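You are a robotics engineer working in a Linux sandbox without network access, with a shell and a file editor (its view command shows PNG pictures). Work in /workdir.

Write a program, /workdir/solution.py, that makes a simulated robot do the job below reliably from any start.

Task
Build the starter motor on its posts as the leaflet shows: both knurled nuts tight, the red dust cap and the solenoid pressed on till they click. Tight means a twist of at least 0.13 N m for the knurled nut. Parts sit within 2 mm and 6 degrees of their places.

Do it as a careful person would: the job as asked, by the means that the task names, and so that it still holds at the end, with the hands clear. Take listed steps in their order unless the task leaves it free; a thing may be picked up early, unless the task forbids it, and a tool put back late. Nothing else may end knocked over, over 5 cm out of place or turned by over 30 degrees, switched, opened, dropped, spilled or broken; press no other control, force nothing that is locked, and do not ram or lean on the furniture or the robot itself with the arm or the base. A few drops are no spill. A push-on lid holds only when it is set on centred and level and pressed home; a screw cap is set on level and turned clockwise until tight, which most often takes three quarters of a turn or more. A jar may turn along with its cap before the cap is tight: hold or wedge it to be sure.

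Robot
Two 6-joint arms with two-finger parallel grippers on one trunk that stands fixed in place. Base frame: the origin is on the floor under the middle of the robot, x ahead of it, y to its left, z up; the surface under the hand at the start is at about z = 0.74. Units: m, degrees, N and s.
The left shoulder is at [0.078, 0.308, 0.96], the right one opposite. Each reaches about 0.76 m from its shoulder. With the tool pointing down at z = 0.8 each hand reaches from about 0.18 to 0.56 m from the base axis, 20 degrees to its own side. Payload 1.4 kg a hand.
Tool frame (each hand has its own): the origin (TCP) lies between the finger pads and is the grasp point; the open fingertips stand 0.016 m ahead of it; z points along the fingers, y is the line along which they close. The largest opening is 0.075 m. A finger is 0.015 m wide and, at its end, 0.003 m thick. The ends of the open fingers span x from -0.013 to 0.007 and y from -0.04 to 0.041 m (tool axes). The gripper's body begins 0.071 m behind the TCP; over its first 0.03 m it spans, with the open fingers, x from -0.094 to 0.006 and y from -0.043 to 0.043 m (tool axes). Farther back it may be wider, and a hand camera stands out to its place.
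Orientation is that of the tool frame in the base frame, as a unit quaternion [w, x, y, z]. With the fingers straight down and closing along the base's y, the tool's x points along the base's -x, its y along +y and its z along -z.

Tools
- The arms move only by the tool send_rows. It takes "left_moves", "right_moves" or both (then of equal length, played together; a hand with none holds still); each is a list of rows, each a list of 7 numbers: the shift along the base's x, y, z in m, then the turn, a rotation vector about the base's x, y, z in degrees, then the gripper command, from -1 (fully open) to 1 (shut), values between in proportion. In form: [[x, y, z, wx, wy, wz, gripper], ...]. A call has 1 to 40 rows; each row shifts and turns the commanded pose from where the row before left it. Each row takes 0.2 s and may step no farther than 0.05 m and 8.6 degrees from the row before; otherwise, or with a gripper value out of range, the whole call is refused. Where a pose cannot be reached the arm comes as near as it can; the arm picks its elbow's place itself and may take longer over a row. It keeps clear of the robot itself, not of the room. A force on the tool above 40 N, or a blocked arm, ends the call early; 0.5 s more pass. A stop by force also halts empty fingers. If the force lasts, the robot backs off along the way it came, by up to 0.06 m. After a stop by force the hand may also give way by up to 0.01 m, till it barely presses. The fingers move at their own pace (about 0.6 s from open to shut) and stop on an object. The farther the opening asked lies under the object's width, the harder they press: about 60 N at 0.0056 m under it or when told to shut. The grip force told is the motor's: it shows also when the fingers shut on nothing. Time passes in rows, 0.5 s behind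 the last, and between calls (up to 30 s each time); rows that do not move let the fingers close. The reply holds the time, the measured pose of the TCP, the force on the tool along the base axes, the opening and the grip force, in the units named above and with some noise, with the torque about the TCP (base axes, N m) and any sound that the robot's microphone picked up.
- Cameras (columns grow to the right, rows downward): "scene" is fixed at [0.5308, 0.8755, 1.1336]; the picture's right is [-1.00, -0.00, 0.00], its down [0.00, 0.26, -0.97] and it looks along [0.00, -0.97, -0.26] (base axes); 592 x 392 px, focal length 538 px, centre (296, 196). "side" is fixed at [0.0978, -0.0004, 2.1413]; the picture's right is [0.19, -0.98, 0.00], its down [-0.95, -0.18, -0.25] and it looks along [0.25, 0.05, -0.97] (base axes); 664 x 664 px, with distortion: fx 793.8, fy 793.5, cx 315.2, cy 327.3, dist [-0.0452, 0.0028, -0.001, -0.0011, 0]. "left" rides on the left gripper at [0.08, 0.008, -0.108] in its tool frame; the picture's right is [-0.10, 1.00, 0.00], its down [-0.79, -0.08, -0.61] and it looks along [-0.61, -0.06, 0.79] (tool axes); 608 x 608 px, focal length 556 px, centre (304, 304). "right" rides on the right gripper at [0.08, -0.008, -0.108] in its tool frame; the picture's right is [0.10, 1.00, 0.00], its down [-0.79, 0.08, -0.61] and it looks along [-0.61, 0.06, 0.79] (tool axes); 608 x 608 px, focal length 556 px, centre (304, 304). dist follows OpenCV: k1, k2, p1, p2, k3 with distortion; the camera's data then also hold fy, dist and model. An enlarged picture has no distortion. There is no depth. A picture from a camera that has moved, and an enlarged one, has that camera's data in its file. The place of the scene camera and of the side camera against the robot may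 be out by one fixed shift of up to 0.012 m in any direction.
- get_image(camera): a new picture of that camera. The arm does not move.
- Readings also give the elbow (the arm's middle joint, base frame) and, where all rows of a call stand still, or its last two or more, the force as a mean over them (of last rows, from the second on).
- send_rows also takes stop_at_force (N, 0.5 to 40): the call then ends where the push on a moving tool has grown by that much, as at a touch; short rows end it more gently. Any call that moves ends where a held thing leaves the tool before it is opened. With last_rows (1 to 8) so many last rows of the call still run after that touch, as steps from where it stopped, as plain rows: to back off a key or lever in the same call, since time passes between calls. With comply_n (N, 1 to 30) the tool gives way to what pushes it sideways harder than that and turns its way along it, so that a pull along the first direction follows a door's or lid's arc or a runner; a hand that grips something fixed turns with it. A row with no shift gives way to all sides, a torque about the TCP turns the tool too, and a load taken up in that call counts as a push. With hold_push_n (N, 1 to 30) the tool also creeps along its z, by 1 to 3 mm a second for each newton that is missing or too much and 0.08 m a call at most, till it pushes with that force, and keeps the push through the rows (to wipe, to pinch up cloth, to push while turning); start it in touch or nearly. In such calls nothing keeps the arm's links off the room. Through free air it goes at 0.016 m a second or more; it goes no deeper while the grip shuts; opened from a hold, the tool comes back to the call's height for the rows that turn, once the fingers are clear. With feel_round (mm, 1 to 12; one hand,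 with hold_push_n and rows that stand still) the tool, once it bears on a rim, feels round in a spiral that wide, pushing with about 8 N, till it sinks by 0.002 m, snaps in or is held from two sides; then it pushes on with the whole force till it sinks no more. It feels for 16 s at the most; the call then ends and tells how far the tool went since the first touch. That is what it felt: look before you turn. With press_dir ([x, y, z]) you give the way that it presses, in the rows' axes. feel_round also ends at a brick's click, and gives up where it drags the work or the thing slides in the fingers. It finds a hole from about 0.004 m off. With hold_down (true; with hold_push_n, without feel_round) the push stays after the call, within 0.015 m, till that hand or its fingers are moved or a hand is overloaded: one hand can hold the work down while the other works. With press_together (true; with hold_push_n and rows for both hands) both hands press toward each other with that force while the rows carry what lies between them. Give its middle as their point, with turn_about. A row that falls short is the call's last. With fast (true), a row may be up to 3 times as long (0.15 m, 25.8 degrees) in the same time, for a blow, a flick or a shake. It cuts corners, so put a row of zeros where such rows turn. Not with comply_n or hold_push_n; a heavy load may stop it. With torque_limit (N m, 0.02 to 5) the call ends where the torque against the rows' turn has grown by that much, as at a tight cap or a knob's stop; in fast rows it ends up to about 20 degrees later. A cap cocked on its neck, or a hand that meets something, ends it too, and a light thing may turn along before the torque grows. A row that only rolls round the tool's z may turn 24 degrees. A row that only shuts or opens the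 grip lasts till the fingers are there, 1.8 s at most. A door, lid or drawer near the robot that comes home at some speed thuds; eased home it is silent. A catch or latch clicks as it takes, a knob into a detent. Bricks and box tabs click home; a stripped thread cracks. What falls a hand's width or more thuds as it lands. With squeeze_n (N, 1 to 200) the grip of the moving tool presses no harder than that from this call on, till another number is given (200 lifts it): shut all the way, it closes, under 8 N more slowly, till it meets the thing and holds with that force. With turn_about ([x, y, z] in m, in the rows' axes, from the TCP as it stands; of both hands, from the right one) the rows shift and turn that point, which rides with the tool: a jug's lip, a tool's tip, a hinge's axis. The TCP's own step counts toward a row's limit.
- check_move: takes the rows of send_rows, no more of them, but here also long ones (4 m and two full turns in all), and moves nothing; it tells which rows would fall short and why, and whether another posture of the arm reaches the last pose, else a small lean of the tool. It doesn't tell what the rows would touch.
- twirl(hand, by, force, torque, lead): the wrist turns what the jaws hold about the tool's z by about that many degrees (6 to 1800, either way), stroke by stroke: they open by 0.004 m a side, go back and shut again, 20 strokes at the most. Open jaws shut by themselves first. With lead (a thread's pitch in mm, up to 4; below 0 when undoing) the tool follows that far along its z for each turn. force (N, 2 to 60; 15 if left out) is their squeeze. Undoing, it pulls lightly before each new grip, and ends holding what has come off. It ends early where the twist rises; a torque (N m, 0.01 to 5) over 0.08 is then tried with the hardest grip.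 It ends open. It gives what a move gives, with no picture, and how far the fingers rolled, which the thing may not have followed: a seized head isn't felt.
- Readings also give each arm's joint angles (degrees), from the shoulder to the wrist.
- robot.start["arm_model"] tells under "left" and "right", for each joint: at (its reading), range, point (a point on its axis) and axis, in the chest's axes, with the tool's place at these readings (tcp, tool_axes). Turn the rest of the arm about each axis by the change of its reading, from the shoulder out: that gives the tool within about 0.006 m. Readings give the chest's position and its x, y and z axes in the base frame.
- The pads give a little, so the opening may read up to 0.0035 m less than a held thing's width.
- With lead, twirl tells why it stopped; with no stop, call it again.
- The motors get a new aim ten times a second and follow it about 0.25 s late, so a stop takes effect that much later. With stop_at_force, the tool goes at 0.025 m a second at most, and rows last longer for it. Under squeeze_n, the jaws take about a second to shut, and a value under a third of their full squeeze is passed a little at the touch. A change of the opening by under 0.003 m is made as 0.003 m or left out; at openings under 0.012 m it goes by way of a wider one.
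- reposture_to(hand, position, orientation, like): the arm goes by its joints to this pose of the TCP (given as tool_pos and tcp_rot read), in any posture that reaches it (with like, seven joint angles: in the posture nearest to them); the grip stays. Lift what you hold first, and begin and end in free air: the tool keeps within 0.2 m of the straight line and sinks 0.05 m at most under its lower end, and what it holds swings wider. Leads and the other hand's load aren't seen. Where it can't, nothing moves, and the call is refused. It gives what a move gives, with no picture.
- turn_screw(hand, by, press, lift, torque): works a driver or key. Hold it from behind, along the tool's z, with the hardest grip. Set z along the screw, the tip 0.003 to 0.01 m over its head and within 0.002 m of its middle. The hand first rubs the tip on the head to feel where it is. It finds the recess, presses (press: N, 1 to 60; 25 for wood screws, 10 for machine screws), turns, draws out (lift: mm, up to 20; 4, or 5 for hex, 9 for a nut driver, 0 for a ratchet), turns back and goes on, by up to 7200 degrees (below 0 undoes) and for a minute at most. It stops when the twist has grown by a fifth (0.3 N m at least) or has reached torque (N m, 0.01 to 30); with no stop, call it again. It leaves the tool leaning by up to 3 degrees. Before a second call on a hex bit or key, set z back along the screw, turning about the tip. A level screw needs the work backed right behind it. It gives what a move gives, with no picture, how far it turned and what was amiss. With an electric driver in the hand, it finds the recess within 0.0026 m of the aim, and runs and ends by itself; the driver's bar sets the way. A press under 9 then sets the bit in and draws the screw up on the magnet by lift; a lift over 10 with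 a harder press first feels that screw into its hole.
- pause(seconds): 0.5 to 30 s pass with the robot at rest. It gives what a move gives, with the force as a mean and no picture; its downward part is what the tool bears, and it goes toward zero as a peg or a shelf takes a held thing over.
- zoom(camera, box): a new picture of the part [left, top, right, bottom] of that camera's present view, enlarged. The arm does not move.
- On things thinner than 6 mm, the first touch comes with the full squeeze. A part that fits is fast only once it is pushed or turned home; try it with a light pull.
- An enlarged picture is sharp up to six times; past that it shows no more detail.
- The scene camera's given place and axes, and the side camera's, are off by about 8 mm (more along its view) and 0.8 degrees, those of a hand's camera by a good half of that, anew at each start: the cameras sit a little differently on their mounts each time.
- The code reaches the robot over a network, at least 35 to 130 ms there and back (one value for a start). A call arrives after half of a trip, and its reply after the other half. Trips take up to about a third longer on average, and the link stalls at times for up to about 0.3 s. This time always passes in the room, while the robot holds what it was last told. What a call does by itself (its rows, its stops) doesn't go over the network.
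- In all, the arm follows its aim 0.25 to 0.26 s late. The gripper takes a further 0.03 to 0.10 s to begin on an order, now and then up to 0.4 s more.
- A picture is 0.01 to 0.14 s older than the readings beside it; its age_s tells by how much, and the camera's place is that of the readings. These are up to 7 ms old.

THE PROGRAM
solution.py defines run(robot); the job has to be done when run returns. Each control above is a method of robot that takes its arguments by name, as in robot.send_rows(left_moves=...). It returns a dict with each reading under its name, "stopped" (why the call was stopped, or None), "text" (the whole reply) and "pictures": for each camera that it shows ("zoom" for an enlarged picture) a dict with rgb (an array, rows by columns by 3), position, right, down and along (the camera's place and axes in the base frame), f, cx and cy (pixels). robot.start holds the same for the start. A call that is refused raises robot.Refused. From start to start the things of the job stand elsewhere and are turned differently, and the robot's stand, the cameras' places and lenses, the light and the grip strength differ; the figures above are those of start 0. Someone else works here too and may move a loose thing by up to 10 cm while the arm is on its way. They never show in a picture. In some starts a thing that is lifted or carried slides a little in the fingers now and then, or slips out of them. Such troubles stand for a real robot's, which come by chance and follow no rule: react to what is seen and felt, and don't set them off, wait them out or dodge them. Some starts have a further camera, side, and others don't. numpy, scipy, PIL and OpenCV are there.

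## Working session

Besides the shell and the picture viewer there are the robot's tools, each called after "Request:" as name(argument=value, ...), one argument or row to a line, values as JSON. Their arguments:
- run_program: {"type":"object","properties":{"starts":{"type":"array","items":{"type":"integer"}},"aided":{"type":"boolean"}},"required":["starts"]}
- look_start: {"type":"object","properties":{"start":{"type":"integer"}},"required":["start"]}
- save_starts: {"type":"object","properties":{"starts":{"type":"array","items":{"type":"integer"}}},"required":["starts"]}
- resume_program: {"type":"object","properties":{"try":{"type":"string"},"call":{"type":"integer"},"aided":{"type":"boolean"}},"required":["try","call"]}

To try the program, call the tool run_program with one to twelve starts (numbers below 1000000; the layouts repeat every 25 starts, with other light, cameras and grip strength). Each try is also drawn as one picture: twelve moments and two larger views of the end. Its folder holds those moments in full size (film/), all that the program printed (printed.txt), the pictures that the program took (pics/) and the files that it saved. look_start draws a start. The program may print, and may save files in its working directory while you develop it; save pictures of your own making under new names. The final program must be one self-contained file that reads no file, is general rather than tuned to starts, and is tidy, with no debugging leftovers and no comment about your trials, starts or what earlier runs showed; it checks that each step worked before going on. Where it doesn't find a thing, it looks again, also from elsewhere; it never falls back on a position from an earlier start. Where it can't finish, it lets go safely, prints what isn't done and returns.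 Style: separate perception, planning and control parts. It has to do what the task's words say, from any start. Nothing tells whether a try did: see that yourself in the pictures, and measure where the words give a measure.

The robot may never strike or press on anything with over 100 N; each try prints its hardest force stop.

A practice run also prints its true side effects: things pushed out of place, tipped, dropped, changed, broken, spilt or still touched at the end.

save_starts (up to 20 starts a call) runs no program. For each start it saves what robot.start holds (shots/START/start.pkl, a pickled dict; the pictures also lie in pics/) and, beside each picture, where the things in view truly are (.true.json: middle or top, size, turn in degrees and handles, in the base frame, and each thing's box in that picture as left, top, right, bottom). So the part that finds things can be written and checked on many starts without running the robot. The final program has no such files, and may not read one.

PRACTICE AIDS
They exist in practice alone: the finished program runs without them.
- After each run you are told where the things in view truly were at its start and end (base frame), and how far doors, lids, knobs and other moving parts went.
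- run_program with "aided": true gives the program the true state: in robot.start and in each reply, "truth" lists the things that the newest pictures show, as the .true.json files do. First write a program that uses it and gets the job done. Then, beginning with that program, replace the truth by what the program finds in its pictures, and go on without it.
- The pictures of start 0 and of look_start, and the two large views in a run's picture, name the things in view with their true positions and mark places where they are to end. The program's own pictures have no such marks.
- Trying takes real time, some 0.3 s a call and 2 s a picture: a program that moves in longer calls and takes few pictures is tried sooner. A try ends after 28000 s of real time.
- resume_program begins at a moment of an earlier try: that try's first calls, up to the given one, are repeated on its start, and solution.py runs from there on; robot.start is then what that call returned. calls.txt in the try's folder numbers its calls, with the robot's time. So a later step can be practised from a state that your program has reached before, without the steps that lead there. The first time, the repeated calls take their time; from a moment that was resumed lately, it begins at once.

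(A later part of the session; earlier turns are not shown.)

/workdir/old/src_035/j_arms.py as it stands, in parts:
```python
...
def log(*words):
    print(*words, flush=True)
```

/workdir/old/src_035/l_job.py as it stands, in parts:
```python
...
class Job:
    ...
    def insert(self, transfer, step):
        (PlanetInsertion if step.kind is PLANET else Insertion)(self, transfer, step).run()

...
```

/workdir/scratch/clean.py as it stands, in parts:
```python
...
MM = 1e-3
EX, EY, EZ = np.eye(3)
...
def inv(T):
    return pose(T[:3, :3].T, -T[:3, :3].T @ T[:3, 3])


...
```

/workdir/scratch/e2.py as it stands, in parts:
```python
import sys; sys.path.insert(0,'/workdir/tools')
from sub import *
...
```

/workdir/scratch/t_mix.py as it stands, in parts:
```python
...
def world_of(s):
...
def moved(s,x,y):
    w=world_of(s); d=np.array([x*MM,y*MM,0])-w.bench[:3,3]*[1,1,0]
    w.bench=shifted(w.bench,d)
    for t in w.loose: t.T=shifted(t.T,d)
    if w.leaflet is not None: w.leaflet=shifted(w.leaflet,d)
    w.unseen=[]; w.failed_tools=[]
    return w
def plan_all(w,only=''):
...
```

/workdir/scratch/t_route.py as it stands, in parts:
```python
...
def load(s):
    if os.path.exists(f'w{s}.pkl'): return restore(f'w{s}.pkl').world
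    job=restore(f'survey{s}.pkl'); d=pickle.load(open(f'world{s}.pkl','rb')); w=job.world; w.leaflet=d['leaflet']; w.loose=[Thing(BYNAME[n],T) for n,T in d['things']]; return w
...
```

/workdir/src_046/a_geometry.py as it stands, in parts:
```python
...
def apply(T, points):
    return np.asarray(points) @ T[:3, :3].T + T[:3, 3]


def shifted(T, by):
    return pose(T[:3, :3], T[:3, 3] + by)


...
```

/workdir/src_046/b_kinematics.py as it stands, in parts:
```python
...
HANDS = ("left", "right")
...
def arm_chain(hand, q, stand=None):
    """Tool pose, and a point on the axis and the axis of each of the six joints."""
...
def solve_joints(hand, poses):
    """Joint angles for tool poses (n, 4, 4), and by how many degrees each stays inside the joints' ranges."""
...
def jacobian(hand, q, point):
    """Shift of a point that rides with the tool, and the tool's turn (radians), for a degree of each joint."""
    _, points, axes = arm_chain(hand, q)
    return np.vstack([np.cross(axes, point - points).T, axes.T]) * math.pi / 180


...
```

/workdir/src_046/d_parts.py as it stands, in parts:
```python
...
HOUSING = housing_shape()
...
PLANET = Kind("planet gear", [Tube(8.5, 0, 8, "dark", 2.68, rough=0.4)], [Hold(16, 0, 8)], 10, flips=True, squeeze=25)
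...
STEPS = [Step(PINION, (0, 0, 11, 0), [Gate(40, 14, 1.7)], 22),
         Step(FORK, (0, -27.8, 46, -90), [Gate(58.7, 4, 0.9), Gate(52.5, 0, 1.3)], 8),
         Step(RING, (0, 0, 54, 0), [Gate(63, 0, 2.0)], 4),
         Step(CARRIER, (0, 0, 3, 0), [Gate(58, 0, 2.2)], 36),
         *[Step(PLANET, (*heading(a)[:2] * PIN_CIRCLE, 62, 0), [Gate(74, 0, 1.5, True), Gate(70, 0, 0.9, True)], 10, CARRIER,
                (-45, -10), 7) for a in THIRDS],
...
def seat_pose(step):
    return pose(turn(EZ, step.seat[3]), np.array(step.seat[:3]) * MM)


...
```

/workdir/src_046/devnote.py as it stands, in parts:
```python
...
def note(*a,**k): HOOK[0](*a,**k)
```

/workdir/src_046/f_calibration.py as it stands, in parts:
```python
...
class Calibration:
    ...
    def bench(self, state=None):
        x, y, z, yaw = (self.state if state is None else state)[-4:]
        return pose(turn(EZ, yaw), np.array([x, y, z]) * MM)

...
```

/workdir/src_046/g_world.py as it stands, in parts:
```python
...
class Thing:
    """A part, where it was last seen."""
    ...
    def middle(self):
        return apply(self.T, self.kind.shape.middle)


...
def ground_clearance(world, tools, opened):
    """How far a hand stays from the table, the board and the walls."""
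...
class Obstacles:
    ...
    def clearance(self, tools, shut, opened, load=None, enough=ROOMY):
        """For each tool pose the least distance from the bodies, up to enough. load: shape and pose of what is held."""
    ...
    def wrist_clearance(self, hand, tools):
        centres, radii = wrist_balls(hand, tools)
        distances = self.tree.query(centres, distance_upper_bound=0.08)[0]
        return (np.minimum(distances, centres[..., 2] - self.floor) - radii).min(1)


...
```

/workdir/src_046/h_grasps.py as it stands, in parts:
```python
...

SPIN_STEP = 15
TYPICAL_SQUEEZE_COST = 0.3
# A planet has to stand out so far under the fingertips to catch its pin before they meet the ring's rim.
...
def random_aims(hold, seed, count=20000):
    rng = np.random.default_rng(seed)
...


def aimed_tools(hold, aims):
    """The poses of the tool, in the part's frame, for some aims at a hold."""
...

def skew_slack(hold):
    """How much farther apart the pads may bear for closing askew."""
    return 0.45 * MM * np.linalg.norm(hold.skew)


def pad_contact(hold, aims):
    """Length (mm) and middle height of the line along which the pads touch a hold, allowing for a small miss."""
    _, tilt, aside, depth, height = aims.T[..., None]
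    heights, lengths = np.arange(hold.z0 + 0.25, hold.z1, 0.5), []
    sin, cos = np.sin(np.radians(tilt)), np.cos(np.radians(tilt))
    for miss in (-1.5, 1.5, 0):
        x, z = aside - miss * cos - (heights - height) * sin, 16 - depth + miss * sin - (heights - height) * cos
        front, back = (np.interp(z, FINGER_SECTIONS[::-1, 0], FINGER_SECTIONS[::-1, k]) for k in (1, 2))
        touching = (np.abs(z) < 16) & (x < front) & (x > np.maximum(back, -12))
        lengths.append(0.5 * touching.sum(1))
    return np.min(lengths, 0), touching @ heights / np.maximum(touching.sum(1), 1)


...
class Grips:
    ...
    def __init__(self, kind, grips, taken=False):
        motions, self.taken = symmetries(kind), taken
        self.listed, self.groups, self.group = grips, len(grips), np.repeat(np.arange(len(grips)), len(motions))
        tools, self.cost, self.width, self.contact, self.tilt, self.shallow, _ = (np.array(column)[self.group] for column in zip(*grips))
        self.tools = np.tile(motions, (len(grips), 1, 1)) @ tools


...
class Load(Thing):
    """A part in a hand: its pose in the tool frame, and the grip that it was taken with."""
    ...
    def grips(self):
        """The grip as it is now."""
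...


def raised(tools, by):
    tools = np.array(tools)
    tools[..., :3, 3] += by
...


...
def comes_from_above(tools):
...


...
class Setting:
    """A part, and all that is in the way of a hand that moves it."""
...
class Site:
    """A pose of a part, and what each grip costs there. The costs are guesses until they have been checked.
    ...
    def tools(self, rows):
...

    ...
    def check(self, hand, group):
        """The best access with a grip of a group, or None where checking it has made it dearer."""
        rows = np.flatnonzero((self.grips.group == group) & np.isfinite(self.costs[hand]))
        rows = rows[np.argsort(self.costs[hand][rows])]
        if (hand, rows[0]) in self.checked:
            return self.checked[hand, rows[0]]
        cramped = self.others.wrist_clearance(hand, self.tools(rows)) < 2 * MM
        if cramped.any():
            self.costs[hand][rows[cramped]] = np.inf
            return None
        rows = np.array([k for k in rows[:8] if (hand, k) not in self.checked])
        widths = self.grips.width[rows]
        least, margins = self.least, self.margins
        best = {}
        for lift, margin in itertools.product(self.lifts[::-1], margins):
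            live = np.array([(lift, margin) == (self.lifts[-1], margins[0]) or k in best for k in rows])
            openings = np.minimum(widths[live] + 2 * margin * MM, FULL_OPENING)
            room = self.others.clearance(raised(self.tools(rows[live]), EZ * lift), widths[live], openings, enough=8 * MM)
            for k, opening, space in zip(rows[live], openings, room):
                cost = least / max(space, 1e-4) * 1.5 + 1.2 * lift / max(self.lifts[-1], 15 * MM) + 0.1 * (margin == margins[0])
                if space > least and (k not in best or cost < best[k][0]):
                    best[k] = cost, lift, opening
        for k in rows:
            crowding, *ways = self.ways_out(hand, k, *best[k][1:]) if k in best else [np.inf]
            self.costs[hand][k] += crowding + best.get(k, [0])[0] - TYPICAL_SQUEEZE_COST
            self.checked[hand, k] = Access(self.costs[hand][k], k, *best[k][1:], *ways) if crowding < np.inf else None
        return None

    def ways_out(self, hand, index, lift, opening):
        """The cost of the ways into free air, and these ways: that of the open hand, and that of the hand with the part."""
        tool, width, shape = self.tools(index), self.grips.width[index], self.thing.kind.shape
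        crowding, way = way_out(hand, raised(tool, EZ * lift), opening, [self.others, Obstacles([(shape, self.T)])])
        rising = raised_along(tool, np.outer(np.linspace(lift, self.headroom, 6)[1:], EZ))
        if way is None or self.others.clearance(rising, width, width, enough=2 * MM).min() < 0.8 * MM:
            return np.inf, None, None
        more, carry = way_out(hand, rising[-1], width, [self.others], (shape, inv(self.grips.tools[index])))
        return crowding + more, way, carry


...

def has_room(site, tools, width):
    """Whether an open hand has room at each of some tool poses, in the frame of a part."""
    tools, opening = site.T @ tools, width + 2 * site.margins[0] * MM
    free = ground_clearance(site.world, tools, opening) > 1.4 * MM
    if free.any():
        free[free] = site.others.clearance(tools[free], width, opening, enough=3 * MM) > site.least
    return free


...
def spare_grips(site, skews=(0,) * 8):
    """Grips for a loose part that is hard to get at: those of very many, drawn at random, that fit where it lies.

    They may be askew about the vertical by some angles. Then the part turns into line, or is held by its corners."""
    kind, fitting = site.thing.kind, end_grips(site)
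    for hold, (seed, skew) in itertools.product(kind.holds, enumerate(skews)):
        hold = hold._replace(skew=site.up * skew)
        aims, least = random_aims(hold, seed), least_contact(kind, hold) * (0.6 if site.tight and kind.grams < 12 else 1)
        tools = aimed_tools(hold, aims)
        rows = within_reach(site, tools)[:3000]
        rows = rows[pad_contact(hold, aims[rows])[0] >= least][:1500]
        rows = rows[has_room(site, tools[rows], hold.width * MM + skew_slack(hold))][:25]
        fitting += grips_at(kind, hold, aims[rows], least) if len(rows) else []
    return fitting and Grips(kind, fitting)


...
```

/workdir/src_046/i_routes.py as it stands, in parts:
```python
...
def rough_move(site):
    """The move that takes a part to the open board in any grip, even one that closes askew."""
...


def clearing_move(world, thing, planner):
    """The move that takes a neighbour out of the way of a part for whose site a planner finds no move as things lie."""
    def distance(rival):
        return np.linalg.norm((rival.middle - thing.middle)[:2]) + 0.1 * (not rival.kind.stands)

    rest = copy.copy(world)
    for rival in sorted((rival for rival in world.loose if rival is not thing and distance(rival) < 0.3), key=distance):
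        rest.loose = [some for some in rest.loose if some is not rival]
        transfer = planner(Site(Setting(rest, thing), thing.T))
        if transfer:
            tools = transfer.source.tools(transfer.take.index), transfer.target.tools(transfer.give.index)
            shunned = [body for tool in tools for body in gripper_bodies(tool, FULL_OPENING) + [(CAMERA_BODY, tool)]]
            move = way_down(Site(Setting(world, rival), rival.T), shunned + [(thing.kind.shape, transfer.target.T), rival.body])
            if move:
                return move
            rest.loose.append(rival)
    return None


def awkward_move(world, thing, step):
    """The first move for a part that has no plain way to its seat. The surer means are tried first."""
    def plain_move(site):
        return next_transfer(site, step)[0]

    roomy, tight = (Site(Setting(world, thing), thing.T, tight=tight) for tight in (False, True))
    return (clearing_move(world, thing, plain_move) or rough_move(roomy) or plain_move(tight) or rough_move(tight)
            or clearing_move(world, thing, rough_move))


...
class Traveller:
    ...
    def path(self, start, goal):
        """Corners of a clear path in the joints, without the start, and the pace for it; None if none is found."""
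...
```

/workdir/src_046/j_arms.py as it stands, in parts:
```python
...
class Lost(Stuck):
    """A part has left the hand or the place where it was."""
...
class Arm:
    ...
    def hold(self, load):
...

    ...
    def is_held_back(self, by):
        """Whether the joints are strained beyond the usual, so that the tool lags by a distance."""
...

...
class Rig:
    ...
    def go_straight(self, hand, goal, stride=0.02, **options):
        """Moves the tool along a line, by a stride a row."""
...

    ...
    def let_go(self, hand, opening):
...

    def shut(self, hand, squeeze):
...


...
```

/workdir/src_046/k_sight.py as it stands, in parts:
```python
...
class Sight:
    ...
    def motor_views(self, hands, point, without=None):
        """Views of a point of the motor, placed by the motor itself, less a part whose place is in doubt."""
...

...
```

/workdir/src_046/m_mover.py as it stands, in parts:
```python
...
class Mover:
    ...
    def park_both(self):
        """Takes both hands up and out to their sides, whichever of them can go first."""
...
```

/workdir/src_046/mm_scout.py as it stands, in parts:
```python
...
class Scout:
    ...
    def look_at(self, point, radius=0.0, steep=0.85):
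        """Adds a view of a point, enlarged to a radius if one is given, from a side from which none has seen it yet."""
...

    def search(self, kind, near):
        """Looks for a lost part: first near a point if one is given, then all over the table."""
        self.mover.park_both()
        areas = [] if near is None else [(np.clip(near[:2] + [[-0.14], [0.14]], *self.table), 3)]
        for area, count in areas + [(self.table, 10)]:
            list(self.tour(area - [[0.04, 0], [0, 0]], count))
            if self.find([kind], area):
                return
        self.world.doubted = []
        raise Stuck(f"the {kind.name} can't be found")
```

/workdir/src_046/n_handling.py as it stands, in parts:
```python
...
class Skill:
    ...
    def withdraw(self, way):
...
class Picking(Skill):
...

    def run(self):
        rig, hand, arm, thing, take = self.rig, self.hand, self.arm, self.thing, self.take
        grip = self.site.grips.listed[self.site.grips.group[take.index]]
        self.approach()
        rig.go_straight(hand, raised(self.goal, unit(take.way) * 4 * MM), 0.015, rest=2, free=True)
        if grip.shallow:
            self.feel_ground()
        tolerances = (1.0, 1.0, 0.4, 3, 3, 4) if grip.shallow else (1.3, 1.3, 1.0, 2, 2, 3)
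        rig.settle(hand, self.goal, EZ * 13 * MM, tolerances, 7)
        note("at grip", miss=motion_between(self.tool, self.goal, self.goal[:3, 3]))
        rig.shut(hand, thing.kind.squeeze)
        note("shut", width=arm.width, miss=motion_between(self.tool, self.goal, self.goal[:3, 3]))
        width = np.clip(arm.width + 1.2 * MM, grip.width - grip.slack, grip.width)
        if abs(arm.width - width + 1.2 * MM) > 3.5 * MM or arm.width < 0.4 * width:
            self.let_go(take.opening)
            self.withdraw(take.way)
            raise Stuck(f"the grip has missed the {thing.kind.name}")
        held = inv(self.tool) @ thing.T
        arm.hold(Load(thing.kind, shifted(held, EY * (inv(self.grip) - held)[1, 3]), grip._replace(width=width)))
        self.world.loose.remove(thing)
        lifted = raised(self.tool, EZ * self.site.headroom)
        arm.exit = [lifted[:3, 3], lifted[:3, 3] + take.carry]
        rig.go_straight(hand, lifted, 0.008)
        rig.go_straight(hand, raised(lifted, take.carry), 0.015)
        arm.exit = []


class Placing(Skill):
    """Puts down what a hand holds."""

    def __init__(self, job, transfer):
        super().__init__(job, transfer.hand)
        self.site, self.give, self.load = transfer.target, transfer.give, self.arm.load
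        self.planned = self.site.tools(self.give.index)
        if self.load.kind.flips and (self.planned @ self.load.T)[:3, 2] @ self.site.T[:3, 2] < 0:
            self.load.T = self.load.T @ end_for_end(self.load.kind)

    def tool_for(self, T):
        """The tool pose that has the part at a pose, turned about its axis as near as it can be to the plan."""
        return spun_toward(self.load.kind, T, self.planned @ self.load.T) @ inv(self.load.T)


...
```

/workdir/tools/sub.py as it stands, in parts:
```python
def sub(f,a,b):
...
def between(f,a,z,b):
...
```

```bash
cd /workdir; ls -d runs/04[0-5]_* | tr '\n' ' '; cat dev/devjob.py; cat tools/sub.py; cat > /tmp/lift.py <<'E'
import sys,pickle,glob,numpy as np
sys.path.insert(0,'/workdir/src')
from j_arms import *
np.set_printoptions(precision=1,suppress=True,linewidth=200)
out=[]
for f in sorted(glob.glob('/workdir/runs/04[1-5]_*/log.pkl')):
    L=pickle.load(open(f,'rb'))
    for k,e in enumerate(L[:-1]):
        if e['kw'].get('squeeze_n') and e['aims']:
            h='left' if 'left_moves' in e['kw'] else 'right'
            n=L[k+1]; r=n['reply']
            if h+'_moves' not in n['kw'] or not n['aims'] or r[h+'_grasp_force']<3: continue
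            dz=r[h+'_tool_pos'][2]-e['reply'][h+'_tool_pos'][2]
            cmd=np.array(n['kw'][h+'_moves'])[:,2].sum()
            if cmd<0.008: continue
            q=np.delete(r[h+'_joint angles'],2); st=n['aims'][h][0]-q
            lag=jacobian(h,q,arm_chain(h,q)[0][:3,3])[:3]@st*1000
            out.append((np.linalg.norm(lag),f[14:25],n['n'],e['kw']['squeeze_n'],r[h+'_width'],round(cmd*1000),round(dz*1000),st,lag))
out.sort(key=lambda o:-o[0])
print(len(out), np.percentile([o[0] for o in out],[50,90,99]))
for o in out[:12]: print(*o)
E
python3 /tmp/lift.py
```

```text
runs/040_start11 runs/040_start12 runs/040_start13 runs/040_start16 runs/040_start17 runs/040_start18 runs/040_start19 runs/040_start20 runs/040_start21 runs/040_start22 runs/040_start23 runs/040_start8 runs/041_start112 runs/041_start31 runs/041_start33 runs/041_start36 runs/041_start38 runs/041_start39 runs/041_start41 runs/041_start42 runs/041_start43 runs/041_start44 runs/041_start47 runs/041_start48 runs/042_start0 runs/043_start25 runs/043_start26 runs/043_start27 runs/043_start28 runs/043_start29 runs/043_start30 runs/043_start32 runs/043_start34 runs/043_start35 runs/043_start40 runs/043_start45 runs/043_start46 runs/044_start26 runs/045_start56 runs/045_start58 runs/045_start61 runs/045_start63 runs/045_start64 runs/045_start66 runs/045_start67 runs/045_start68 runs/045_start69 runs/045_start72 runs/045_start73 runs/045_start74 """The job with notes and overlay pictures, for practice runs."""
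import sys,os,time,pickle,traceback
for p in ('src','dev','tools'): sys.path.insert(0,'/workdir/'+p)
from p_job import *
import devnote
from montage import montage
np.set_printoptions(precision=2,suppress=True,linewidth=200)
LOG=open('notes.txt','w')
def devlog(*w): print(*w,file=LOG,flush=True)
def draw(v,items,occ):
    im=(255*(v.rgb[:,:,::-1]/255.)**.75).astype(np.uint8).copy()
    for (sh,T),col in zip(items,((0,255,0),(255,0,255),(0,255,255))):
        P=seen_edges(sh,T,v,occ+[b for b in items if b[0] is not sh],most=1500)[0]
        for u in v.project(apply(T,P)): cv2.circle(im,(int((u[0]-.5)*16),int((u[1]-.5)*16)),10,col,-1,cv2.LINE_AA,4)
    return im
class DevJob(Job):
    count=0
    def __init__(self,robot):
        super().__init__(robot); devnote.HOOK[0]=self.note
    def note(self,tag,views=(),shapes=(),**kw):
        self.count+=1; out=[]
        for k,x in kw.items():
            if k=='fit': out.append('score %s n %s'%(x.scores,x.counts.astype(int)))
            elif k in('moved','miss','sd'): out.append('%s %s'%(k,np.r_[x[:3]/MM,np.degrees(x[3:])]))
            else: out.append('%s %s'%(k,x))
        devlog('%3d %.1f'%(self.count,self.rig.reply['t']),tag,*out)
        if views:
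            os.makedirs('n',exist_ok=True)
            ims=[draw(v,[(sh,Ts[i]) for sh,Ts in shapes],[]) for i,v in enumerate(views)]
            cv2.imwrite('n/%03d_%s.jpg'%(self.count,tag.replace(' ','_')),np.hstack(ims),[1,88])
            dump(self,'n/%03d.pkl'%self.count,views=list(views),shapes=[Ts for _,Ts in shapes])
BYNAME={k.name:k for k in KINDS}; BYNAME['starter armature']=ARMATURE
import copyreg
def kind_named(n): return BYNAME[n]
copyreg.pickle(Kind,lambda k:(kind_named,(k.name,)))
def unpack_view(d,jpg):
    v=View.__new__(View); v.__dict__=d; v.rgb=cv2.imdecode(jpg,1); v.paint_maps={}; v.hands=[]; v.__dict__.setdefault('balance',None); return v
copyreg.pickle(View,lambda v:(unpack_view,({k:x for k,x in v.__dict__.items() if k not in('rgb','store','paint_maps','hands')},cv2.imencode('.jpg',np.ascontiguousarray(v.rgb),[1,96,cv2.IMWRITE_JPEG_SAMPLING_FACTOR,cv2.IMWRITE_JPEG_SAMPLING_FACTOR_444])[1])))
def dump(job,name,**more):
    w=job.world; sh=w._shape; w._shape=(-1,None)
    pickle.dump(dict(world=w,arms=job.rig.arms,cal=job.calibration.__dict__,lenses={h:View(np.zeros((8,8,3),np.uint8),v.f,v.centre,v.camera) for h,v in job.sight.lenses.items()},reply={k:v for k,v in job.rig.reply.items() if k!='pictures'},count=job.count,
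        balances=job.sight.balances,table=job.scout.table,last_seen=job.last_seen,nuts_tight=job.nuts_tight,**more),open(name,'wb')); w._shape=sh
def restore(name,robot=None):
    d=pickle.load(open(name,'rb')); job=DevJob.__new__(DevJob); job.robot=robot; job.count=d['count']
    for v in d['lenses'].values(): v.rgb=np.zeros((608,608,3),np.uint8); v.size=np.array([608,608])
    job.calibration=Calibration.__new__(Calibration); job.calibration.__dict__=d['cal']; job.calibration.adopt(job.calibration.state)
    job.rig=Rig.__new__(Rig); job.rig.__dict__.update(robot=robot,calibration=job.calibration,reply=d['reply'],arms=d['arms'],heard='')
    job.world=d['world']; job.sight=Sight.__new__(Sight); job.sight.__dict__.update(robot=robot,rig=job.rig,calibration=job.calibration,lenses=d['lenses'],world=job.world,balances=d.get('balances',{}))
    job.mover=Mover(job.rig,job.calibration,job.world); devnote.HOOK[0]=job.note; job.scout=Scout(job); job.scout.table=d.get('table'); job.last_seen=d.get('last_seen',{}); job.nuts_tight=d.get('nuts_tight',False)
    for k,x in World(np.eye(4)).__dict__.items(): job.world.__dict__.setdefault(k,x)
    for v in d.get('views',()): v.hands=job.sight.hands(v.posture.hand)
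    job.saved=d; job.seat_sights=itertools.cycle(globals().get("SEAT_SIGHTS",())); return job
class Counting:
    """wraps the robot, counts calls"""
    def __init__(s,robot,n=0): s._r=robot; s.start=robot.start; s.Refused=robot.Refused; s.n=n; s.real=0; s.log=[]; s.job=None
    def __getattr__(s,k):
        f=getattr(s._r,k)
        def g(**kw):
            t=time.time(); r=f(**kw); s.n+=1; s.real+=time.time()-t; s.last=r
            s.log.append(dict(n=s.n,real=time.time()-t,call=k,kw=kw,reply={a:b for a,b in r.items() if a not in('pictures','truth')},postures=s.job and {h:a.posture for h,a in s.job.rig.arms.items()},aims=s.job and {h:(a.aim.copy(),a.way.copy()) for h,a in s.job.rig.arms.items()}))
            return r
        return g
def drive(robot,state=None,last=18,patch=None):
    """state: None (from the start) or a pkl to restore"""
    import resource
    t0=time.time(); robot=Counting(robot)
    if state:
        job=restore(state,robot); robot.n=job.saved['call']; job.rig.take_reply(robot.start)
        for h in HANDS: job.rig.resync(h)
    else: job=DevJob(robot)
    robot.job=job
    def stamp(tag):
        dump(job,f'{tag}.pkl',call=robot.n); devlog('STEP',tag,'call',robot.n,'t %.0f real %.0f in calls %.0f cpu %.0f MB %d'%(job.rig.reply['t'],time.time()-t0,robot.real,time.process_time(),resource.getrusage(0).ru_maxrss//1000))
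    class Enough(Exception): pass
    def build(step):
        i=len(job.world.built); stamp(f's{i}')
        if i>=last: raise Enough
        Job.build(job,step)
    def tighten(): stamp('nuts'); Job.tighten(job)
    def find(kinds,area):
        V=job.scout.views; before=list(job.world.loose); ok=Scout.find(job.scout,kinds,area); loose=job.world.loose; job.world.loose=before
        dump(job,'find%03d.pkl'%job.count,views=V,kinds=kinds,area=area); job.world.loose=loose
        devlog('FOUND',', '.join('%s %.2f %s t%.0f'%(t.kind.name,t.score,(t.middle/MM).round().astype(int),angle_between(t.T[:3,2],EZ)) for t in loose if t not in before)); return ok
    job.build,job.tighten,job.scout.find=build,tighten,find
    try:
        if patch: patch(job)
        try:
            if not state: job.prepare()
            job.assemble(); devlog('DONE')
        except Stuck as trouble: devlog('GAVE UP',trouble,job.left_to_do()[:1]); dump(job,'crash.pkl',call=robot.n)
        job.stand_clear()
    except Enough: pass
    except Exception:
        devlog('CRASH',traceback.format_exc()); dump(job,'crash.pkl',call=robot.n)
    stamp('end'); pickle.dump(robot.log,open('log.pkl','wb'))
import glob,json
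def views_of_run(run,cal):
    """all hand-camera pictures of a run (not resumed) with poses by a calibration"""
    d='/workdir/runs/'+run; L=pickle.load(open(d+'/log.pkl','rb')); files=[f for f in sorted(glob.glob(d+'/pics/*.png')) if '/000_' not in f]; out=[]; last=None
    for e in L:
        if e['call'] in('get_image','zoom'):
            f=files.pop(0); j=json.load(open(f[:-4]+'.json')); h=e['kw']['camera']
            if h not in HANDS: continue
            p=e.get('postures',{}).get(h) or Posture(h,joint_reading(last,h),0)
            v=View(cv2.imread(f)[:,:,::-1].copy(),j['f'],(j['cx'],j['cy']),cal.camera(p)); v.posture=p; v.width=last[h+'_width']; v.file=f; out.append(v)
        elif 'left_width' in e['reply']: last=e['reply']
    return out
def sub(f,a,b):
    f='/workdir/'+f if '/' in f else '/workdir/src/'+[x for x in __import__('os').listdir('/workdir/src') if x.startswith(f+'_')][0]
    s=open(f).read(); assert s.count(a)==1,(f,s.count(a),a); open(f,'w').write(s.replace(a,b))
def between(f,a,z,b):
    f='/workdir/'+f if '/' in f else '/workdir/src/'+[x for x in __import__('os').listdir('/workdir/src') if x.startswith(f+'_')][0]
    s=open(f).read(); assert s.count(a)==1,(f,s.count(a),a); i=s.index(a); j=s.index(z,i+1) if z else len(s); open(f,'w').write(s[:i]+b+s[j:])
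720 [ 8.8 13.9 17.4]
19.607370268875968 041_start44 974 25 0.0156 22 3 [ 0.2 -1.1 -1.3  0.9  0.4  0.2] [ 3.3 -6.9 18. ]
18.870445270495566 043_start46 626 20 0.0249 27 7 [ 0.4 -1.1 -1.3  0.8 -0.2  0.7] [-1.4 -9.2 16.4]
18.50776506395261 043_start26 534 60 0.042 78 4 [ 0.  -0.7 -1.7  0.8 -0.4 -0.1] [ 6.1 -4.6 16.9]
18.07639687225523 043_start34 997 15 0.0118 18 1 [-0.1 -1.4 -0.7  0.6 -0.1  0. ] [ 6.2  0.4 17. ]
18.06906173279318 043_start25 1056 60 0.0406 45 2 [-0.2 -1.  -1.2  0.4  0.1 -0.6] [ 8.5  1.1 15.9]
18.011270513636134 043_start26 567 60 0.0592 65 10 [ 0.1 -0.9 -1.3  0.2 -0.4 -0.1] [ 6.8 -3.  16.4]
17.847994055384987 045_start56 664 40 0.0186 31 6 [-0.  -1.3 -0.9  0.6 -0.2  0.1] [ 6.5 -0.9 16.6]
17.427994751456897 043_start40 1098 60 0.0412 54 4 [-0.2 -0.9 -0.7 -0.6 -0.3 -0.4] [ 8.4  2.2 15.1]
17.39280809312535 043_start30 452 60 0.0424 67 3 [-0.1 -1.6 -0.2  0.2 -0.  -0.2] [ 4.9 -0.3 16.7]
16.988236265789734 045_start61 621 40 0.0462 21 2 [-0.2 -1.2 -0.9  0.4 -0.3  0.2] [ 6.3  4.1 15.2]
16.917742007907492 043_start29 60 40 0.0212 36 3 [-0.  -1.1 -0.8  0.2  0.1 -0. ] [ 5.6 -2.4 15.8]
16.88573432248172 043_start27 90 40 0.0109 20 2 [-0.1 -1.5  0.2 -0.3 -0.   0.2] [ 2.6  4.  16.2]
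```

```bash
cd /workdir; cat > /tmp/ed.py <<'E'
import sys; sys.path.insert(0,'/workdir/tools')
from sub import *
between('h','def skew_slack(hold):','def pad_contact','''def skew_slack(hold):
    """How much farther apart the pads may bear for closing askew. A round hold is the same from all round its axis."""
    if hold.turns:
        return math.radians(np.linalg.norm(hold.skew)) * PAD_LENGTH
    return math.radians(np.linalg.norm(hold.skew[:2])) * min((hold.z1 - hold.z0) * MM, PAD_LENGTH)


''')
sub('h','SPIN_STEP = 15\n','SPIN_STEP, PAD_LENGTH = 15, 26 * MM\n')
sub('h','''self.contact, self.tilt, self.shallow, _ = (np.array(column)[self.group] for column in zip(*grips))
        self.tools = np.tile(motions, (len(grips), 1, 1)) @ tools''','''self.contact, self.tilt, self.shallow, slack = (np.array(column)[self.group] for column in zip(*grips))
        self.tools, self.shut = np.tile(motions, (len(grips), 1, 1)) @ tools, self.width - slack''')
sub('h','''        widths = self.grips.width[rows]
        least''','''        widths, shut = self.grips.width[rows], self.grips.shut[rows]
        least''')
sub('h','EZ * lift), widths[live], openings, enough=8 * MM)','EZ * lift), shut[live], openings, enough=8 * MM)')
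sub('h','self.others.clearance(rising, width, width, enough=2 * MM)','self.others.clearance(rising, self.grips.shut[index], width, enough=2 * MM)')
sub('h','''def has_room(site, tools, width):''','''def has_room(site, tools, width, slack=0.0):''')
sub('h','''site.T @ tools, width + 2 * site.margins[0] * MM''','''site.T @ tools, width + slack + 2 * site.margins[0] * MM''')
sub('h','hold.width * MM + skew_slack(hold))][:25]','hold.width * MM, skew_slack(hold))][:25]')
between('n','''        arm.hold(Load(thing.kind''','class Placing','''        arm.hold(Load(thing.kind, shifted(held, EY * (inv(self.grip) - held)[1, 3]), grip._replace(width=width, slack=0.0)))
        self.world.loose.remove(thing)
        self.lift()


''')
sub('n','''    def run(self):
        rig, hand, arm, thing, take = self.rig''','''    def lift(self):
        """Takes the gripped part into free air. If that takes more force than its weight, the hand leaves it."""
        rig, hand, arm, take, gripped = self.rig, self.hand, self.arm, self.take, self.tool
        lifted = raised(gripped, EZ * self.site.headroom)
        arm.exit = [lifted[:3, 3], lifted[:3, 3] + take.carry]
        for goal, stride in ((lifted, 0.008), (raised(lifted, take.carry), 0.015)):
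            rig.go_straight(hand, goal, stride)
            note("lifted", lag=np.linalg.norm(jacobian(hand, arm.q, arm_chain(hand, arm.q)[0][:3, 3])[:3] @ arm.strain) / MM, strain=arm.strain)
            if arm.is_held_back(25 * MM):
                rig.go_straight(hand, gripped, 0.008, rest=1)
                self.let_go(take.opening)
                self.withdraw(take.way)
                raise Lost(self.thing.kind, self.thing.middle, "does not come free")
        arm.exit = []

    def run(self):
        rig, hand, arm, thing, take = self.rig''')
sub('mm','''    def search(self, kind, near):
        """Looks for a lost part: first near a point if one is given, then all over the table."""
        self.mover.park_both()
''','''    def check_board(self):
        """Looks at the motor, which shows it if the board has slid with the parts that stand on it."""
        point = apply(self.world.bench, HOUSING.middle)
        if self.look_at(point):
            self.sight.motor_views([self.hand], point)

    def search(self, kind, near):
        """Looks for a lost part: first near a point if one is given, then all over the table."""
        self.mover.park_both()
        self.check_board()
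''')
E
python3 /tmp/ed.py; cat t_route.py 2>/dev/null || ls scratch tools dev
```

```text
dev:
__pycache__
devjob.py
exp_wrist.py
layouts.py
measure.py
peek.py
simple.py
stub.py

scratch:
__pycache__
a.log
a.txt
b.log
b.txt
ba0.npy
ba0.pkl
ba1.npy
ba1.pkl
ba10.npy
ba10.pkl
ba14.npy
ba14.pkl
ba15.npy
ba15.pkl
ba2.npy
ba2.pkl
ba3.npy
ba3.pkl
ba4.npy
ba4.pkl
ba5.npy
ba5.pkl
ba6.npy
ba6.pkl
ba7.npy
ba7.pkl
ba9.npy
ba9.pkl
board0.py
built.py
c.jpg
c.png
c43.pkl
cal0.py
cal1.py
cal2.py
cal_2.pkl
cal_3.pkl
clean.py
crop.jpg
crop.py
d1.py
d10.py
d2.py
d3.py
d4.py
d5.py
d6.py
d7.py
d8.py
d9.py
e1.py
e2.py
e3.py
e4.py
e5.py
e6.py
ed1.py
ed2.py
ed3.py
fr0.py
fr1.py
fr2.py
h1.py
house_0.pkl
house_1.pkl
house_10.pkl
house_11.pkl
house_12.pkl
house_13.pkl
house_14.pkl
house_15.pkl
house_16.pkl
house_17.pkl
house_18.pkl
house_19.pkl
house_2.pkl
house_20.pkl
house_21.pkl
house_22.pkl
house_23.pkl
house_24.pkl
house_3.pkl
house_4.pkl
house_5.pkl
house_6.pkl
house_7.pkl
house_8.pkl
house_9.pkl
hposes.pkl
hposes2.pkl
k1.py
k2.py
k3.py
k4.py
keep.pkl
kin0.py
kin1.py
kp.py
lg.py
lg2.py
m.jpg
m.png
m1.png
m2.jpg
m2.png
m3.png
mf.py
mh.py
mh2.py
mix_a.out
mix_a.txt
mix_b.out
mix_b.txt
mp.py
mq.py
n1.py
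notes.txt
o.jpg
o.txt
p1.py
paints.pkl
r1.txt
rt_all.sh
sol.npy
steps.py
stub_backup.py
survey0.pkl
survey1.pkl
survey10.pkl
survey14.pkl
survey15.pkl
survey2.pkl
survey3.pkl
survey4.pkl
survey5.pkl
survey6.pkl
survey7.pkl
survey9.pkl
sv0.jpg
sv0.py
sv1.jpg
sv1.py
sv10.jpg
sv14.jpg
sv15.jpg
sv2.jpg
sv2.py
sv3.jpg
sv3.py
sv4.jpg
sv4.py
sv5.jpg
sv5.py
sv6.jpg
sv7.jpg
sv9.jpg
sv_all.sh
swings.npy
t_30.py
t_43.py
t_43b.py
t_48.py
t_at.py
t_ba1.py
t_ba2.py
t_ba3.py
t_bias.py
t_blk.py
t_blocked.py
t_c15.py
t_c43.py
t_c43b.py
t_c43c.py
t_c43d.py
t_cal.py
t_carry.py
t_crop.py
t_crop2.py
t_cw.py
t_cy.py
t_dist.py
t_drops.py
t_end.py
t_end2.py
t_ev.py
t_ev2.py
t_f74.py
t_f74b.py
t_f74c.py
t_find.py
t_fing.py
t_flip.py
t_fr.py
t_go.py
t_house.py
t_label.py
t_lean.py
t_lines.py
t_mix.py
t_nudge.py
t_nudge2.py
t_nut.py
t_nut2.py
t_nut3.py
t_nutf.py
t_nutv.py
t_pl.py
t_pl2.py
t_pl3.py
t_plan.py
t_range.py
t_roll.py
t_route.py
t_route_old.py
t_seat36.py
t_seen.py
t_shape.py
t_shape2.py
t_stop.py
t_strk.py
t_strk2.py
t_sv.py
t_swing.py
t_teeth.py
t_tight.py
t_tooth.py
t_tooth2.py
t_wall.py
t_watch.py
t_way.py
t_why.py
t_why2.py
t_why3.py
t_why4.py
t_wrist.py
t_wrist2.py
v1.png
v2.png
w11.pkl
w12.pkl
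w16.pkl
w17.pkl
w18.pkl
w19.pkl
w20.pkl
w21.pkl
w23.pkl
w8.pkl
world0.pkl
world1.pkl
world10.pkl
world14.pkl
world15.pkl
world2.pkl
world3.pkl
world4.pkl
world5.pkl
world6.pkl
world7.pkl
world9.pkl

tools:
__pycache__
brief.py
build.py
calls.py
crop.py
ends.py
last.sh
lint.py
montage.py
planets.py
plot.py
sub.py
sum.sh
```

```bash
cd /workdir/scratch; cat t_route.py; cat t_mix.py; timeout 550 python3 t_route.py 9:planet
```

```text
"""plans all steps on surveyed worlds: t_route.py S[:kind] ..."""
import sys; sys.path.insert(0,'/workdir/dev')
import os; os.chdir('/workdir/scratch')
from devjob import *
def load(s):
    if os.path.exists(f'w{s}.pkl'): return restore(f'w{s}.pkl').world
    job=restore(f'survey{s}.pkl'); d=pickle.load(open(f'world{s}.pkl','rb')); w=job.world; w.leaflet=d['leaflet']; w.loose=[Thing(BYNAME[n],T) for n,T in d['things']]; return w
def upto(w,kind):
    for st in STEPS:
        if st.kind is kind: return st,next(t for t in w.loose if t.kind is kind)
        w.loose.remove(next(t for t in w.loose if t.kind is st.kind)); w.built.append(Thing(st.kind,seat_pose(st)))
if __name__=='__main__':
  for s in sys.argv[1:]:
    s,_,only=s.partition(':'); w=load(int(s)); out=[]; t00=time.time()
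    for st in STEPS:
        th=next((t for t in w.loose if t.kind is st.kind),None); t0=time.time()
        if th is not None:
            txt=st.kind.name.split()[-1 if st.kind in(CARRIER,FRAME,BRACKET,NUT,PLUNGER,SPRING,FORK,CAP) else 0][:5]+'(%d,%d t%.0f):'%(*th.middle[:2]/MM,angle_between(th.T[:3,2],EZ)); n=0
            while n<5 and only in st.kind.name:
                tr,cost=next_transfer(Site(Setting(w,th),th.T),st); n+=1
                if not tr:
                    tr=awkward_move(w,th,st)
                    if not tr: txt+='NONE'; break
                    r=tr.target.thing; r.T=come_to_rest(w,r.kind,tr.target.T); txt+='[%s %s%.1f to %s t%.0f]*'%(r.kind.name,tr.hand[0],tr.cost,(r.middle[:2]/MM).round(),angle_between(r.T[:3,2],EZ)); continue
                txt+='%s%.1f'%(tr.hand[0],tr.cost)+'*'*(tr.source.grips is not grips_of(st.kind))
                if tr.target.step: break
                th.T=come_to_rest(w,th.kind,tr.target.T); txt+='>'
            if n and (n>1+(st.kind is PLANET) or not tr or tr.cost>4+2*(st.kind is PLANET) or only or '*' in txt): out.append(txt+' %.0fs'%(time.time()-t0))
            w.loose.remove(th)
        w.built.append(Thing(st.kind,seat_pose(st)))
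    import resource; print(resource.getrusage(0).ru_maxrss//1000,"MB",end=" "); print(s,(w.bench[:2,3]/MM).round(),'%.0fs'%(time.time()-t00),' | '.join(out),flush=True)
"""t_mix.py S,x,y ... : plans all steps on a layout moved so that its bench is at x,y (mm)"""
from t_route import *
import glob
def world_of(s):
    for run in ('045','043','044','042'):
        for f in glob.glob(f'/workdir/runs/{run}_start*/s0.pkl'):
            if int(f.split('start')[1].split('/')[0])%25==s:
                try:
                    w=restore(f).world
                    if len(w.loose)==18 or s==24: return w
                except Exception: pass
    return load(s)
def moved(s,x,y):
    w=world_of(s); d=np.array([x*MM,y*MM,0])-w.bench[:3,3]*[1,1,0]
    w.bench=shifted(w.bench,d)
    for t in w.loose: t.T=shifted(t.T,d)
    if w.leaflet is not None: w.leaflet=shifted(w.leaflet,d)
    w.unseen=[]; w.failed_tools=[]
    return w
def plan_all(w,only=''):
    out=[]
    for st in STEPS:
        ths=[t for t in w.loose if t.kind is st.kind]; t0=time.time()
        if ths:
            th=ths[0]
            txt=st.kind.name.split()[-1 if st.kind in(CARRIER,FRAME,BRACKET,NUT,PLUNGER,SPRING,FORK,CAP) else 0][:5]+'(%d,%d t%.0f):'%(*th.middle[:2]/MM,angle_between(th.T[:3,2],EZ)); n=0; odd=False
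            while n<6 and only in st.kind.name:
                tr,cost=next_transfer(Site(Setting(w,th),th.T),st); n+=1
                if not tr:
                    odd=True; tr=awkward_move(w,th,st)
                    if not tr: txt+='NONE'; break
                    if tr.target.thing is not th:
                        r=tr.target.thing; r.T=come_to_rest(w,r.kind,tr.target.T); txt+='[%s %s%.1f]'%(r.kind.name,tr.hand[0],tr.cost); continue
                    txt+='tight '*bool(tr.source.tight)+'slack%.0f tilt%.0f '%(tr.source.grips.listed[tr.source.grips.group[tr.take.index]].slack/MM,angle_between(tr.target.T[:3,2],EZ))
                txt+='%s%.1f'%(tr.hand[0],tr.cost)+'*'*(tr.source.grips is not grips_of(st.kind))
                if tr.target.step: break
                th.T=come_to_rest(w,th.kind,tr.target.T); txt+='>'
            if n and (odd or n>3 or only): out.append(txt+' %.0fs'%(time.time()-t0))
            w.loose.remove(th)
        w.built.append(Thing(st.kind,seat_pose(st)))
    return out
if __name__=='__main__':
  for a in sys.argv[1:]:
    a,_,only=a.partition(':'); s,x,y=map(int,a.split(',')); w=moved(s,x,y); t00=time.time()
    if min(t.middle[0] for t in w.loose)<0.18: print(a,'too near'); continue
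    out=plan_all(w,only); print(a,'%.0fs'%(time.time()-t00),' | '.join(out),flush=True)
210 MB 9 [423.  52.] 23s carri(623,142 t0):l3.1 3s | plane(618,-88 t0):r2.9>l4.5 1s | plane(582,-12 t0):[field frame l1.0 to [ 461. -114.] t0]*l8.5*>l4.2 19s | plane(251,-169 t0):r4.8 0s
```

```bash
cd /workdir/scratch; (timeout 560 python3 t_mix.py 9,427,55:planet 9,435,55:planet 9,427,45:planet 9,433,63:planet > /tmp/a.txt 2>&1 &) ; timeout 560 python3 t_mix.py 9,418,55:planet 9,427,65:planet 9,437,47:planet 9,440,55:planet; sleep 20; cat /tmp/a.txt
```

```text
9,418,55 22s carri(618,146 t0):l3.2 3s | plane(613,-86 t0):r2.9>l4.4 1s | plane(576,-9 t0):[field frame l1.0]l7.7*>l4.2 18s | plane(246,-164 t0):r4.9 0s
9,427,65 22s carri(627,156 t0):l3.1 3s | plane(622,-76 t0):r2.9>l4.5 1s | plane(585,0 t0):[field frame l1.0]l9.2*>l4.2 17s | plane(255,-154 t0):r4.9 0s
9,437,47 27s carri(637,138 t0):l3.1 2s | plane(632,-94 t0):r2.9>l4.8 1s | plane(595,-17 t0):NONE 23s | plane(265,-172 t0):r4.6 0s
9,440,55 24s carri(640,146 t0):l3.1 2s | plane(635,-86 t0):r2.9>l4.8 1s | plane(598,-9 t0):NONE 21s | plane(268,-164 t0):r4.6 0s
9,427,55 22s carri(627,146 t0):l3.1 3s | plane(622,-86 t0):r2.9>l4.5 1s | plane(585,-9 t0):[field frame l1.0]l10.2*>l4.2 17s | plane(255,-164 t0):r4.8 0s
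9,435,55 28s carri(635,146 t0):l3.1 2s | plane(630,-86 t0):r2.9>l4.8 1s | plane(593,-9 t0):NONE 25s | plane(263,-164 t0):r4.6 0s
9,427,45 29s carri(627,136 t0):l3.1 2s | plane(622,-96 t0):r2.9>l4.8 1s | plane(585,-19 t0):NONE 26s | plane(255,-174 t0):r4.8 0s
9,433,63 24s carri(633,154 t0):l3.1 2s | plane(628,-78 t0):r2.9>l4.6 1s | plane(591,-1 t0):tight slack0 tilt0 l7.2*>l4.2 20s | plane(261,-156 t0):r4.7 0s
```

```bash
cd /workdir/scratch; cat > t_p9.py <<'E'
from t_mix import *
for a in sys.argv[1:]:
    s,x,y=map(int,a.split(',')); w=moved(s,x,y)
    for st in STEPS[:4]:
        w.loose.remove(next(t for t in w.loose if t.kind is st.kind)); w.built.append(Thing(st.kind,seat_pose(st)))
    th=min((t for t in w.loose if t.kind is PLANET),key=lambda t:np.linalg.norm(t.middle[:2]-w.bench[:2,3]-[0.16,-0.063]))
    w.loose=[th]
    for tight in (False,True):
        t0=time.time(); site=Site(Setting(w,th),th.T,tight=tight); tr=rough_move(site)
        print(a,tight,tr and (tr.hand,round(tr.cost,1),round(tr.take.cost,1),solve_joints(tr.hand,tr.source.tools(tr.take.index))[0].round()),'%.0fs'%(time.time()-t0),flush=True)
    hold=PLANET.holds[0]; aims=random_aims(hold,0,200000); tools=th.T@aimed_tools(hold,aims); ok=comes_from_above(tools)&(pad_contact(hold,aims)[0]>=0.7); tools=tools[ok]
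    ok=ground_clearance(w,tools,0.020)>1.4*MM; tools=tools[ok]
    for hand in HANDS:
        q,m=solve_joints(hand,tools); T=tools[m>0]; q=q[m>0]; m=m[m>0]
        room=site.others.clearance(T,0.016,0.020,enough=3*MM); wr=site.others.wrist_clearance(hand,T)
        print('  ',hand,len(T),'room',(room>0.7*MM).sum(),'wrist',(wr>2*MM).sum(),'both',((room>0.7*MM)&(wr>2*MM)).sum(),'both+margin',((room>0.7*MM)&(wr>2*MM)&(m>4.5)).sum())
        g=(room>0.7*MM)&(wr>2*MM)
        if g.any(): k=np.flatnonzero(g)[m[g].argmax()]; print('    best',q[k].round(),m[k].round(1),room[k]/MM,wr[k]/MM,T[k][:3,2].round(2))
E
(timeout 560 python3 t_p9.py 9,437,47 9,440,55 > /tmp/a.txt 2>&1 &) ; timeout 560 python3 t_p9.py 9,435,55 9,427,45; sleep 10; cat /tmp/a.txt
```

```text
9,435,55 False None 1s
9,435,55 True ('left', np.float64(3.5), np.float64(1.4), array([[ 24.,  61.,  73.,   1.,  60., -26.]])) 5s
   left 387 room 65 wrist 354 both 65 both+margin 56
    best [ 26.  58.  81. -10.  70. -16.] 60.1 1.3499059608236195 7.187182484279256 [ 0.51 -0.63 -0.59]
   right 443 room 0 wrist 439 both 0 both+margin 0
9,427,45 False None 1s
9,427,45 True ('left', np.float64(3.4), np.float64(1.4), array([[ 25.,  60.,  74.,  -0.,  61., -25.]])) 5s
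   left 403 room 70 wrist 372 both 70 both+margin 60
    best [ 27.  57.  83. -11.  71. -15.] 60.7 1.3499059608236195 8.220783843422431 [ 0.51 -0.63 -0.59]
   right 563 room 0 wrist 551 both 0 both+margin 0
9,437,47 False None 1s
9,437,47 True ('left', np.float64(3.4), np.float64(1.4), array([[ 25.,  62.,  70.,   2.,  61., -25.]])) 5s
   left 343 room 57 wrist 311 both 57 both+margin 54
    best [ 26.  59.  79.  -9.  70. -15.] 59.1 1.3499059608236195 7.7017753167762315 [ 0.51 -0.63 -0.59]
   right 455 room 0 wrist 450 both 0 both+margin 0
9,440,55 False None 1s
9,440,55 True ('left', np.float64(3.5), np.float64(1.4), array([[ 24.,  62.,  70.,   2.,  60., -26.]])) 5s
   left 352 room 56 wrist 319 both 56 both+margin 54
    best [ 25.  59.  80.  -9.  69. -16.] 59.3 1.349905960823697 7.012851152967056 [ 0.51 -0.63 -0.59]
   right 405 room 0 wrist 403 both 0 both+margin 0
```

```bash
cd /workdir; cat > /tmp/ed.py <<'E'
import sys; sys.path.insert(0,'/workdir/tools')
from sub import *
sub('i','def clearing_move(world, thing, planner):','def clearing_move(world, thing, planner, tight=False):')
sub('i','planner(Site(Setting(rest, thing), thing.T))','planner(Site(Setting(rest, thing), thing.T, tight=tight))')
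sub('i','or clearing_move(world, thing, rough_move))','or clearing_move(world, thing, rough_move) or clearing_move(world, thing, rough_move, tight=True))')
E
python3 /tmp/ed.py; cd scratch; (timeout 560 python3 t_mix.py 9,437,47:planet 9,440,55:planet 24,400,50:fork > /tmp/a.txt 2>&1 &) ; timeout 560 python3 t_mix.py 9,435,55:planet 9,427,45:planet; python3 -c "
from t_mix import *
w=world_of(24); print(w.bench[:2,3]); print(plan_all(w,'fork'))"; sleep 20; cat /tmp/a.txt
```

```text
9,435,55 56s carri(635,146 t0):l3.1 3s | plane(630,-86 t0):r2.9>l4.8 1s | plane(593,-9 t0):[field frame l1.0]tight slack0 tilt0 l3.2>l4.3 52s | plane(263,-164 t0):r4.6 0s
9,427,45 63s carri(627,136 t0):l3.1 2s | plane(622,-96 t0):r2.9>l4.8 1s | plane(585,-19 t0):[field frame l1.1]tight slack0 tilt0 l3.2>l4.4 59s | plane(255,-174 t0):r4.8 0s
[ 0.49 -0.05]
['fork(669,57 t31):slack20 tilt20 l5.1*>r3.3 22s']
9,437,47 57s carri(637,138 t0):l3.1 3s | plane(632,-94 t0):r2.9>l4.8 1s | plane(595,-17 t0):[field frame l1.1]tight slack0 tilt0 l3.2>l4.4 53s | plane(265,-172 t0):r4.6 0s
9,440,55 53s carri(640,146 t0):l3.1 2s | plane(635,-86 t0):r2.9>l4.8 1s | plane(598,-9 t0):[field frame l1.0]tight slack0 tilt0 l3.2>l4.4 49s | plane(268,-164 t0):r4.6 0s
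24,400,50 25s fork(583,159 t31):[field frame l1.0]l4.3* 25s
```

```bash
cd /workdir; cat dev/stub.py; cp dev/stub.py solution.py; cat tools/sum.sh tools/ends.py
```

```text
import sys
sys.path.insert(0, '/workdir/dev')
from devjob import drive
def run(robot):
    drive(robot)
# sum.sh RUN : troubles and outcomes of each start
for d in /workdir/runs/$1_start*; do echo "== $(basename $d)"; grep -E "TROUBLE|GAVE|DONE|CRASH|Error|STEP end|^  File.*src" $d/notes.txt | sed -e 's/ TROUBLE trouble//' | cut -c1-150 | awk '{k=$0; sub(/^ *[0-9]+ [0-9.]+ /,"",k); if(k==p){n++}else{if(n)print "   (x" n+1 ")"; n=0; print}; p=k} END{if(n)print "   (x" n+1 ")"}'; done
"""ends.py RUN: clicks, twists and nudges of each start"""
import sys,glob,re
for d in sorted(glob.glob(f'/workdir/runs/{sys.argv[1]}_start*')):
    L=open(d+'/notes.txt').read().split('\n'); step=None; out={}
    for l in L:
        if l.startswith('STEP'): step=l.split()[1]
        if ' press push' in l: out[step]='%sN%s'%(l.split()[4],'' if 'snap' in l else ' NO SNAP')
    tw=[];cur=0
    for l in L:
        if ' turn at' in l: cur=max(cur,float(re.search(r' T (\S+)',l).group(1)))
        if ' nut score' in l or l.startswith('STEP'):
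            if cur>.17: tw.append(cur)
            cur=0
    pl=[l.split()[-1].strip(']') if l.split()[-1]!=']' else l.split()[-2] for l in L if ' planets score' in l]
    print(d[14:],out,'twists',tw,'carrier',pl[:1],pl[-1:],len(pl),'nudges',sum(' nudge left' in l for l in L))
```

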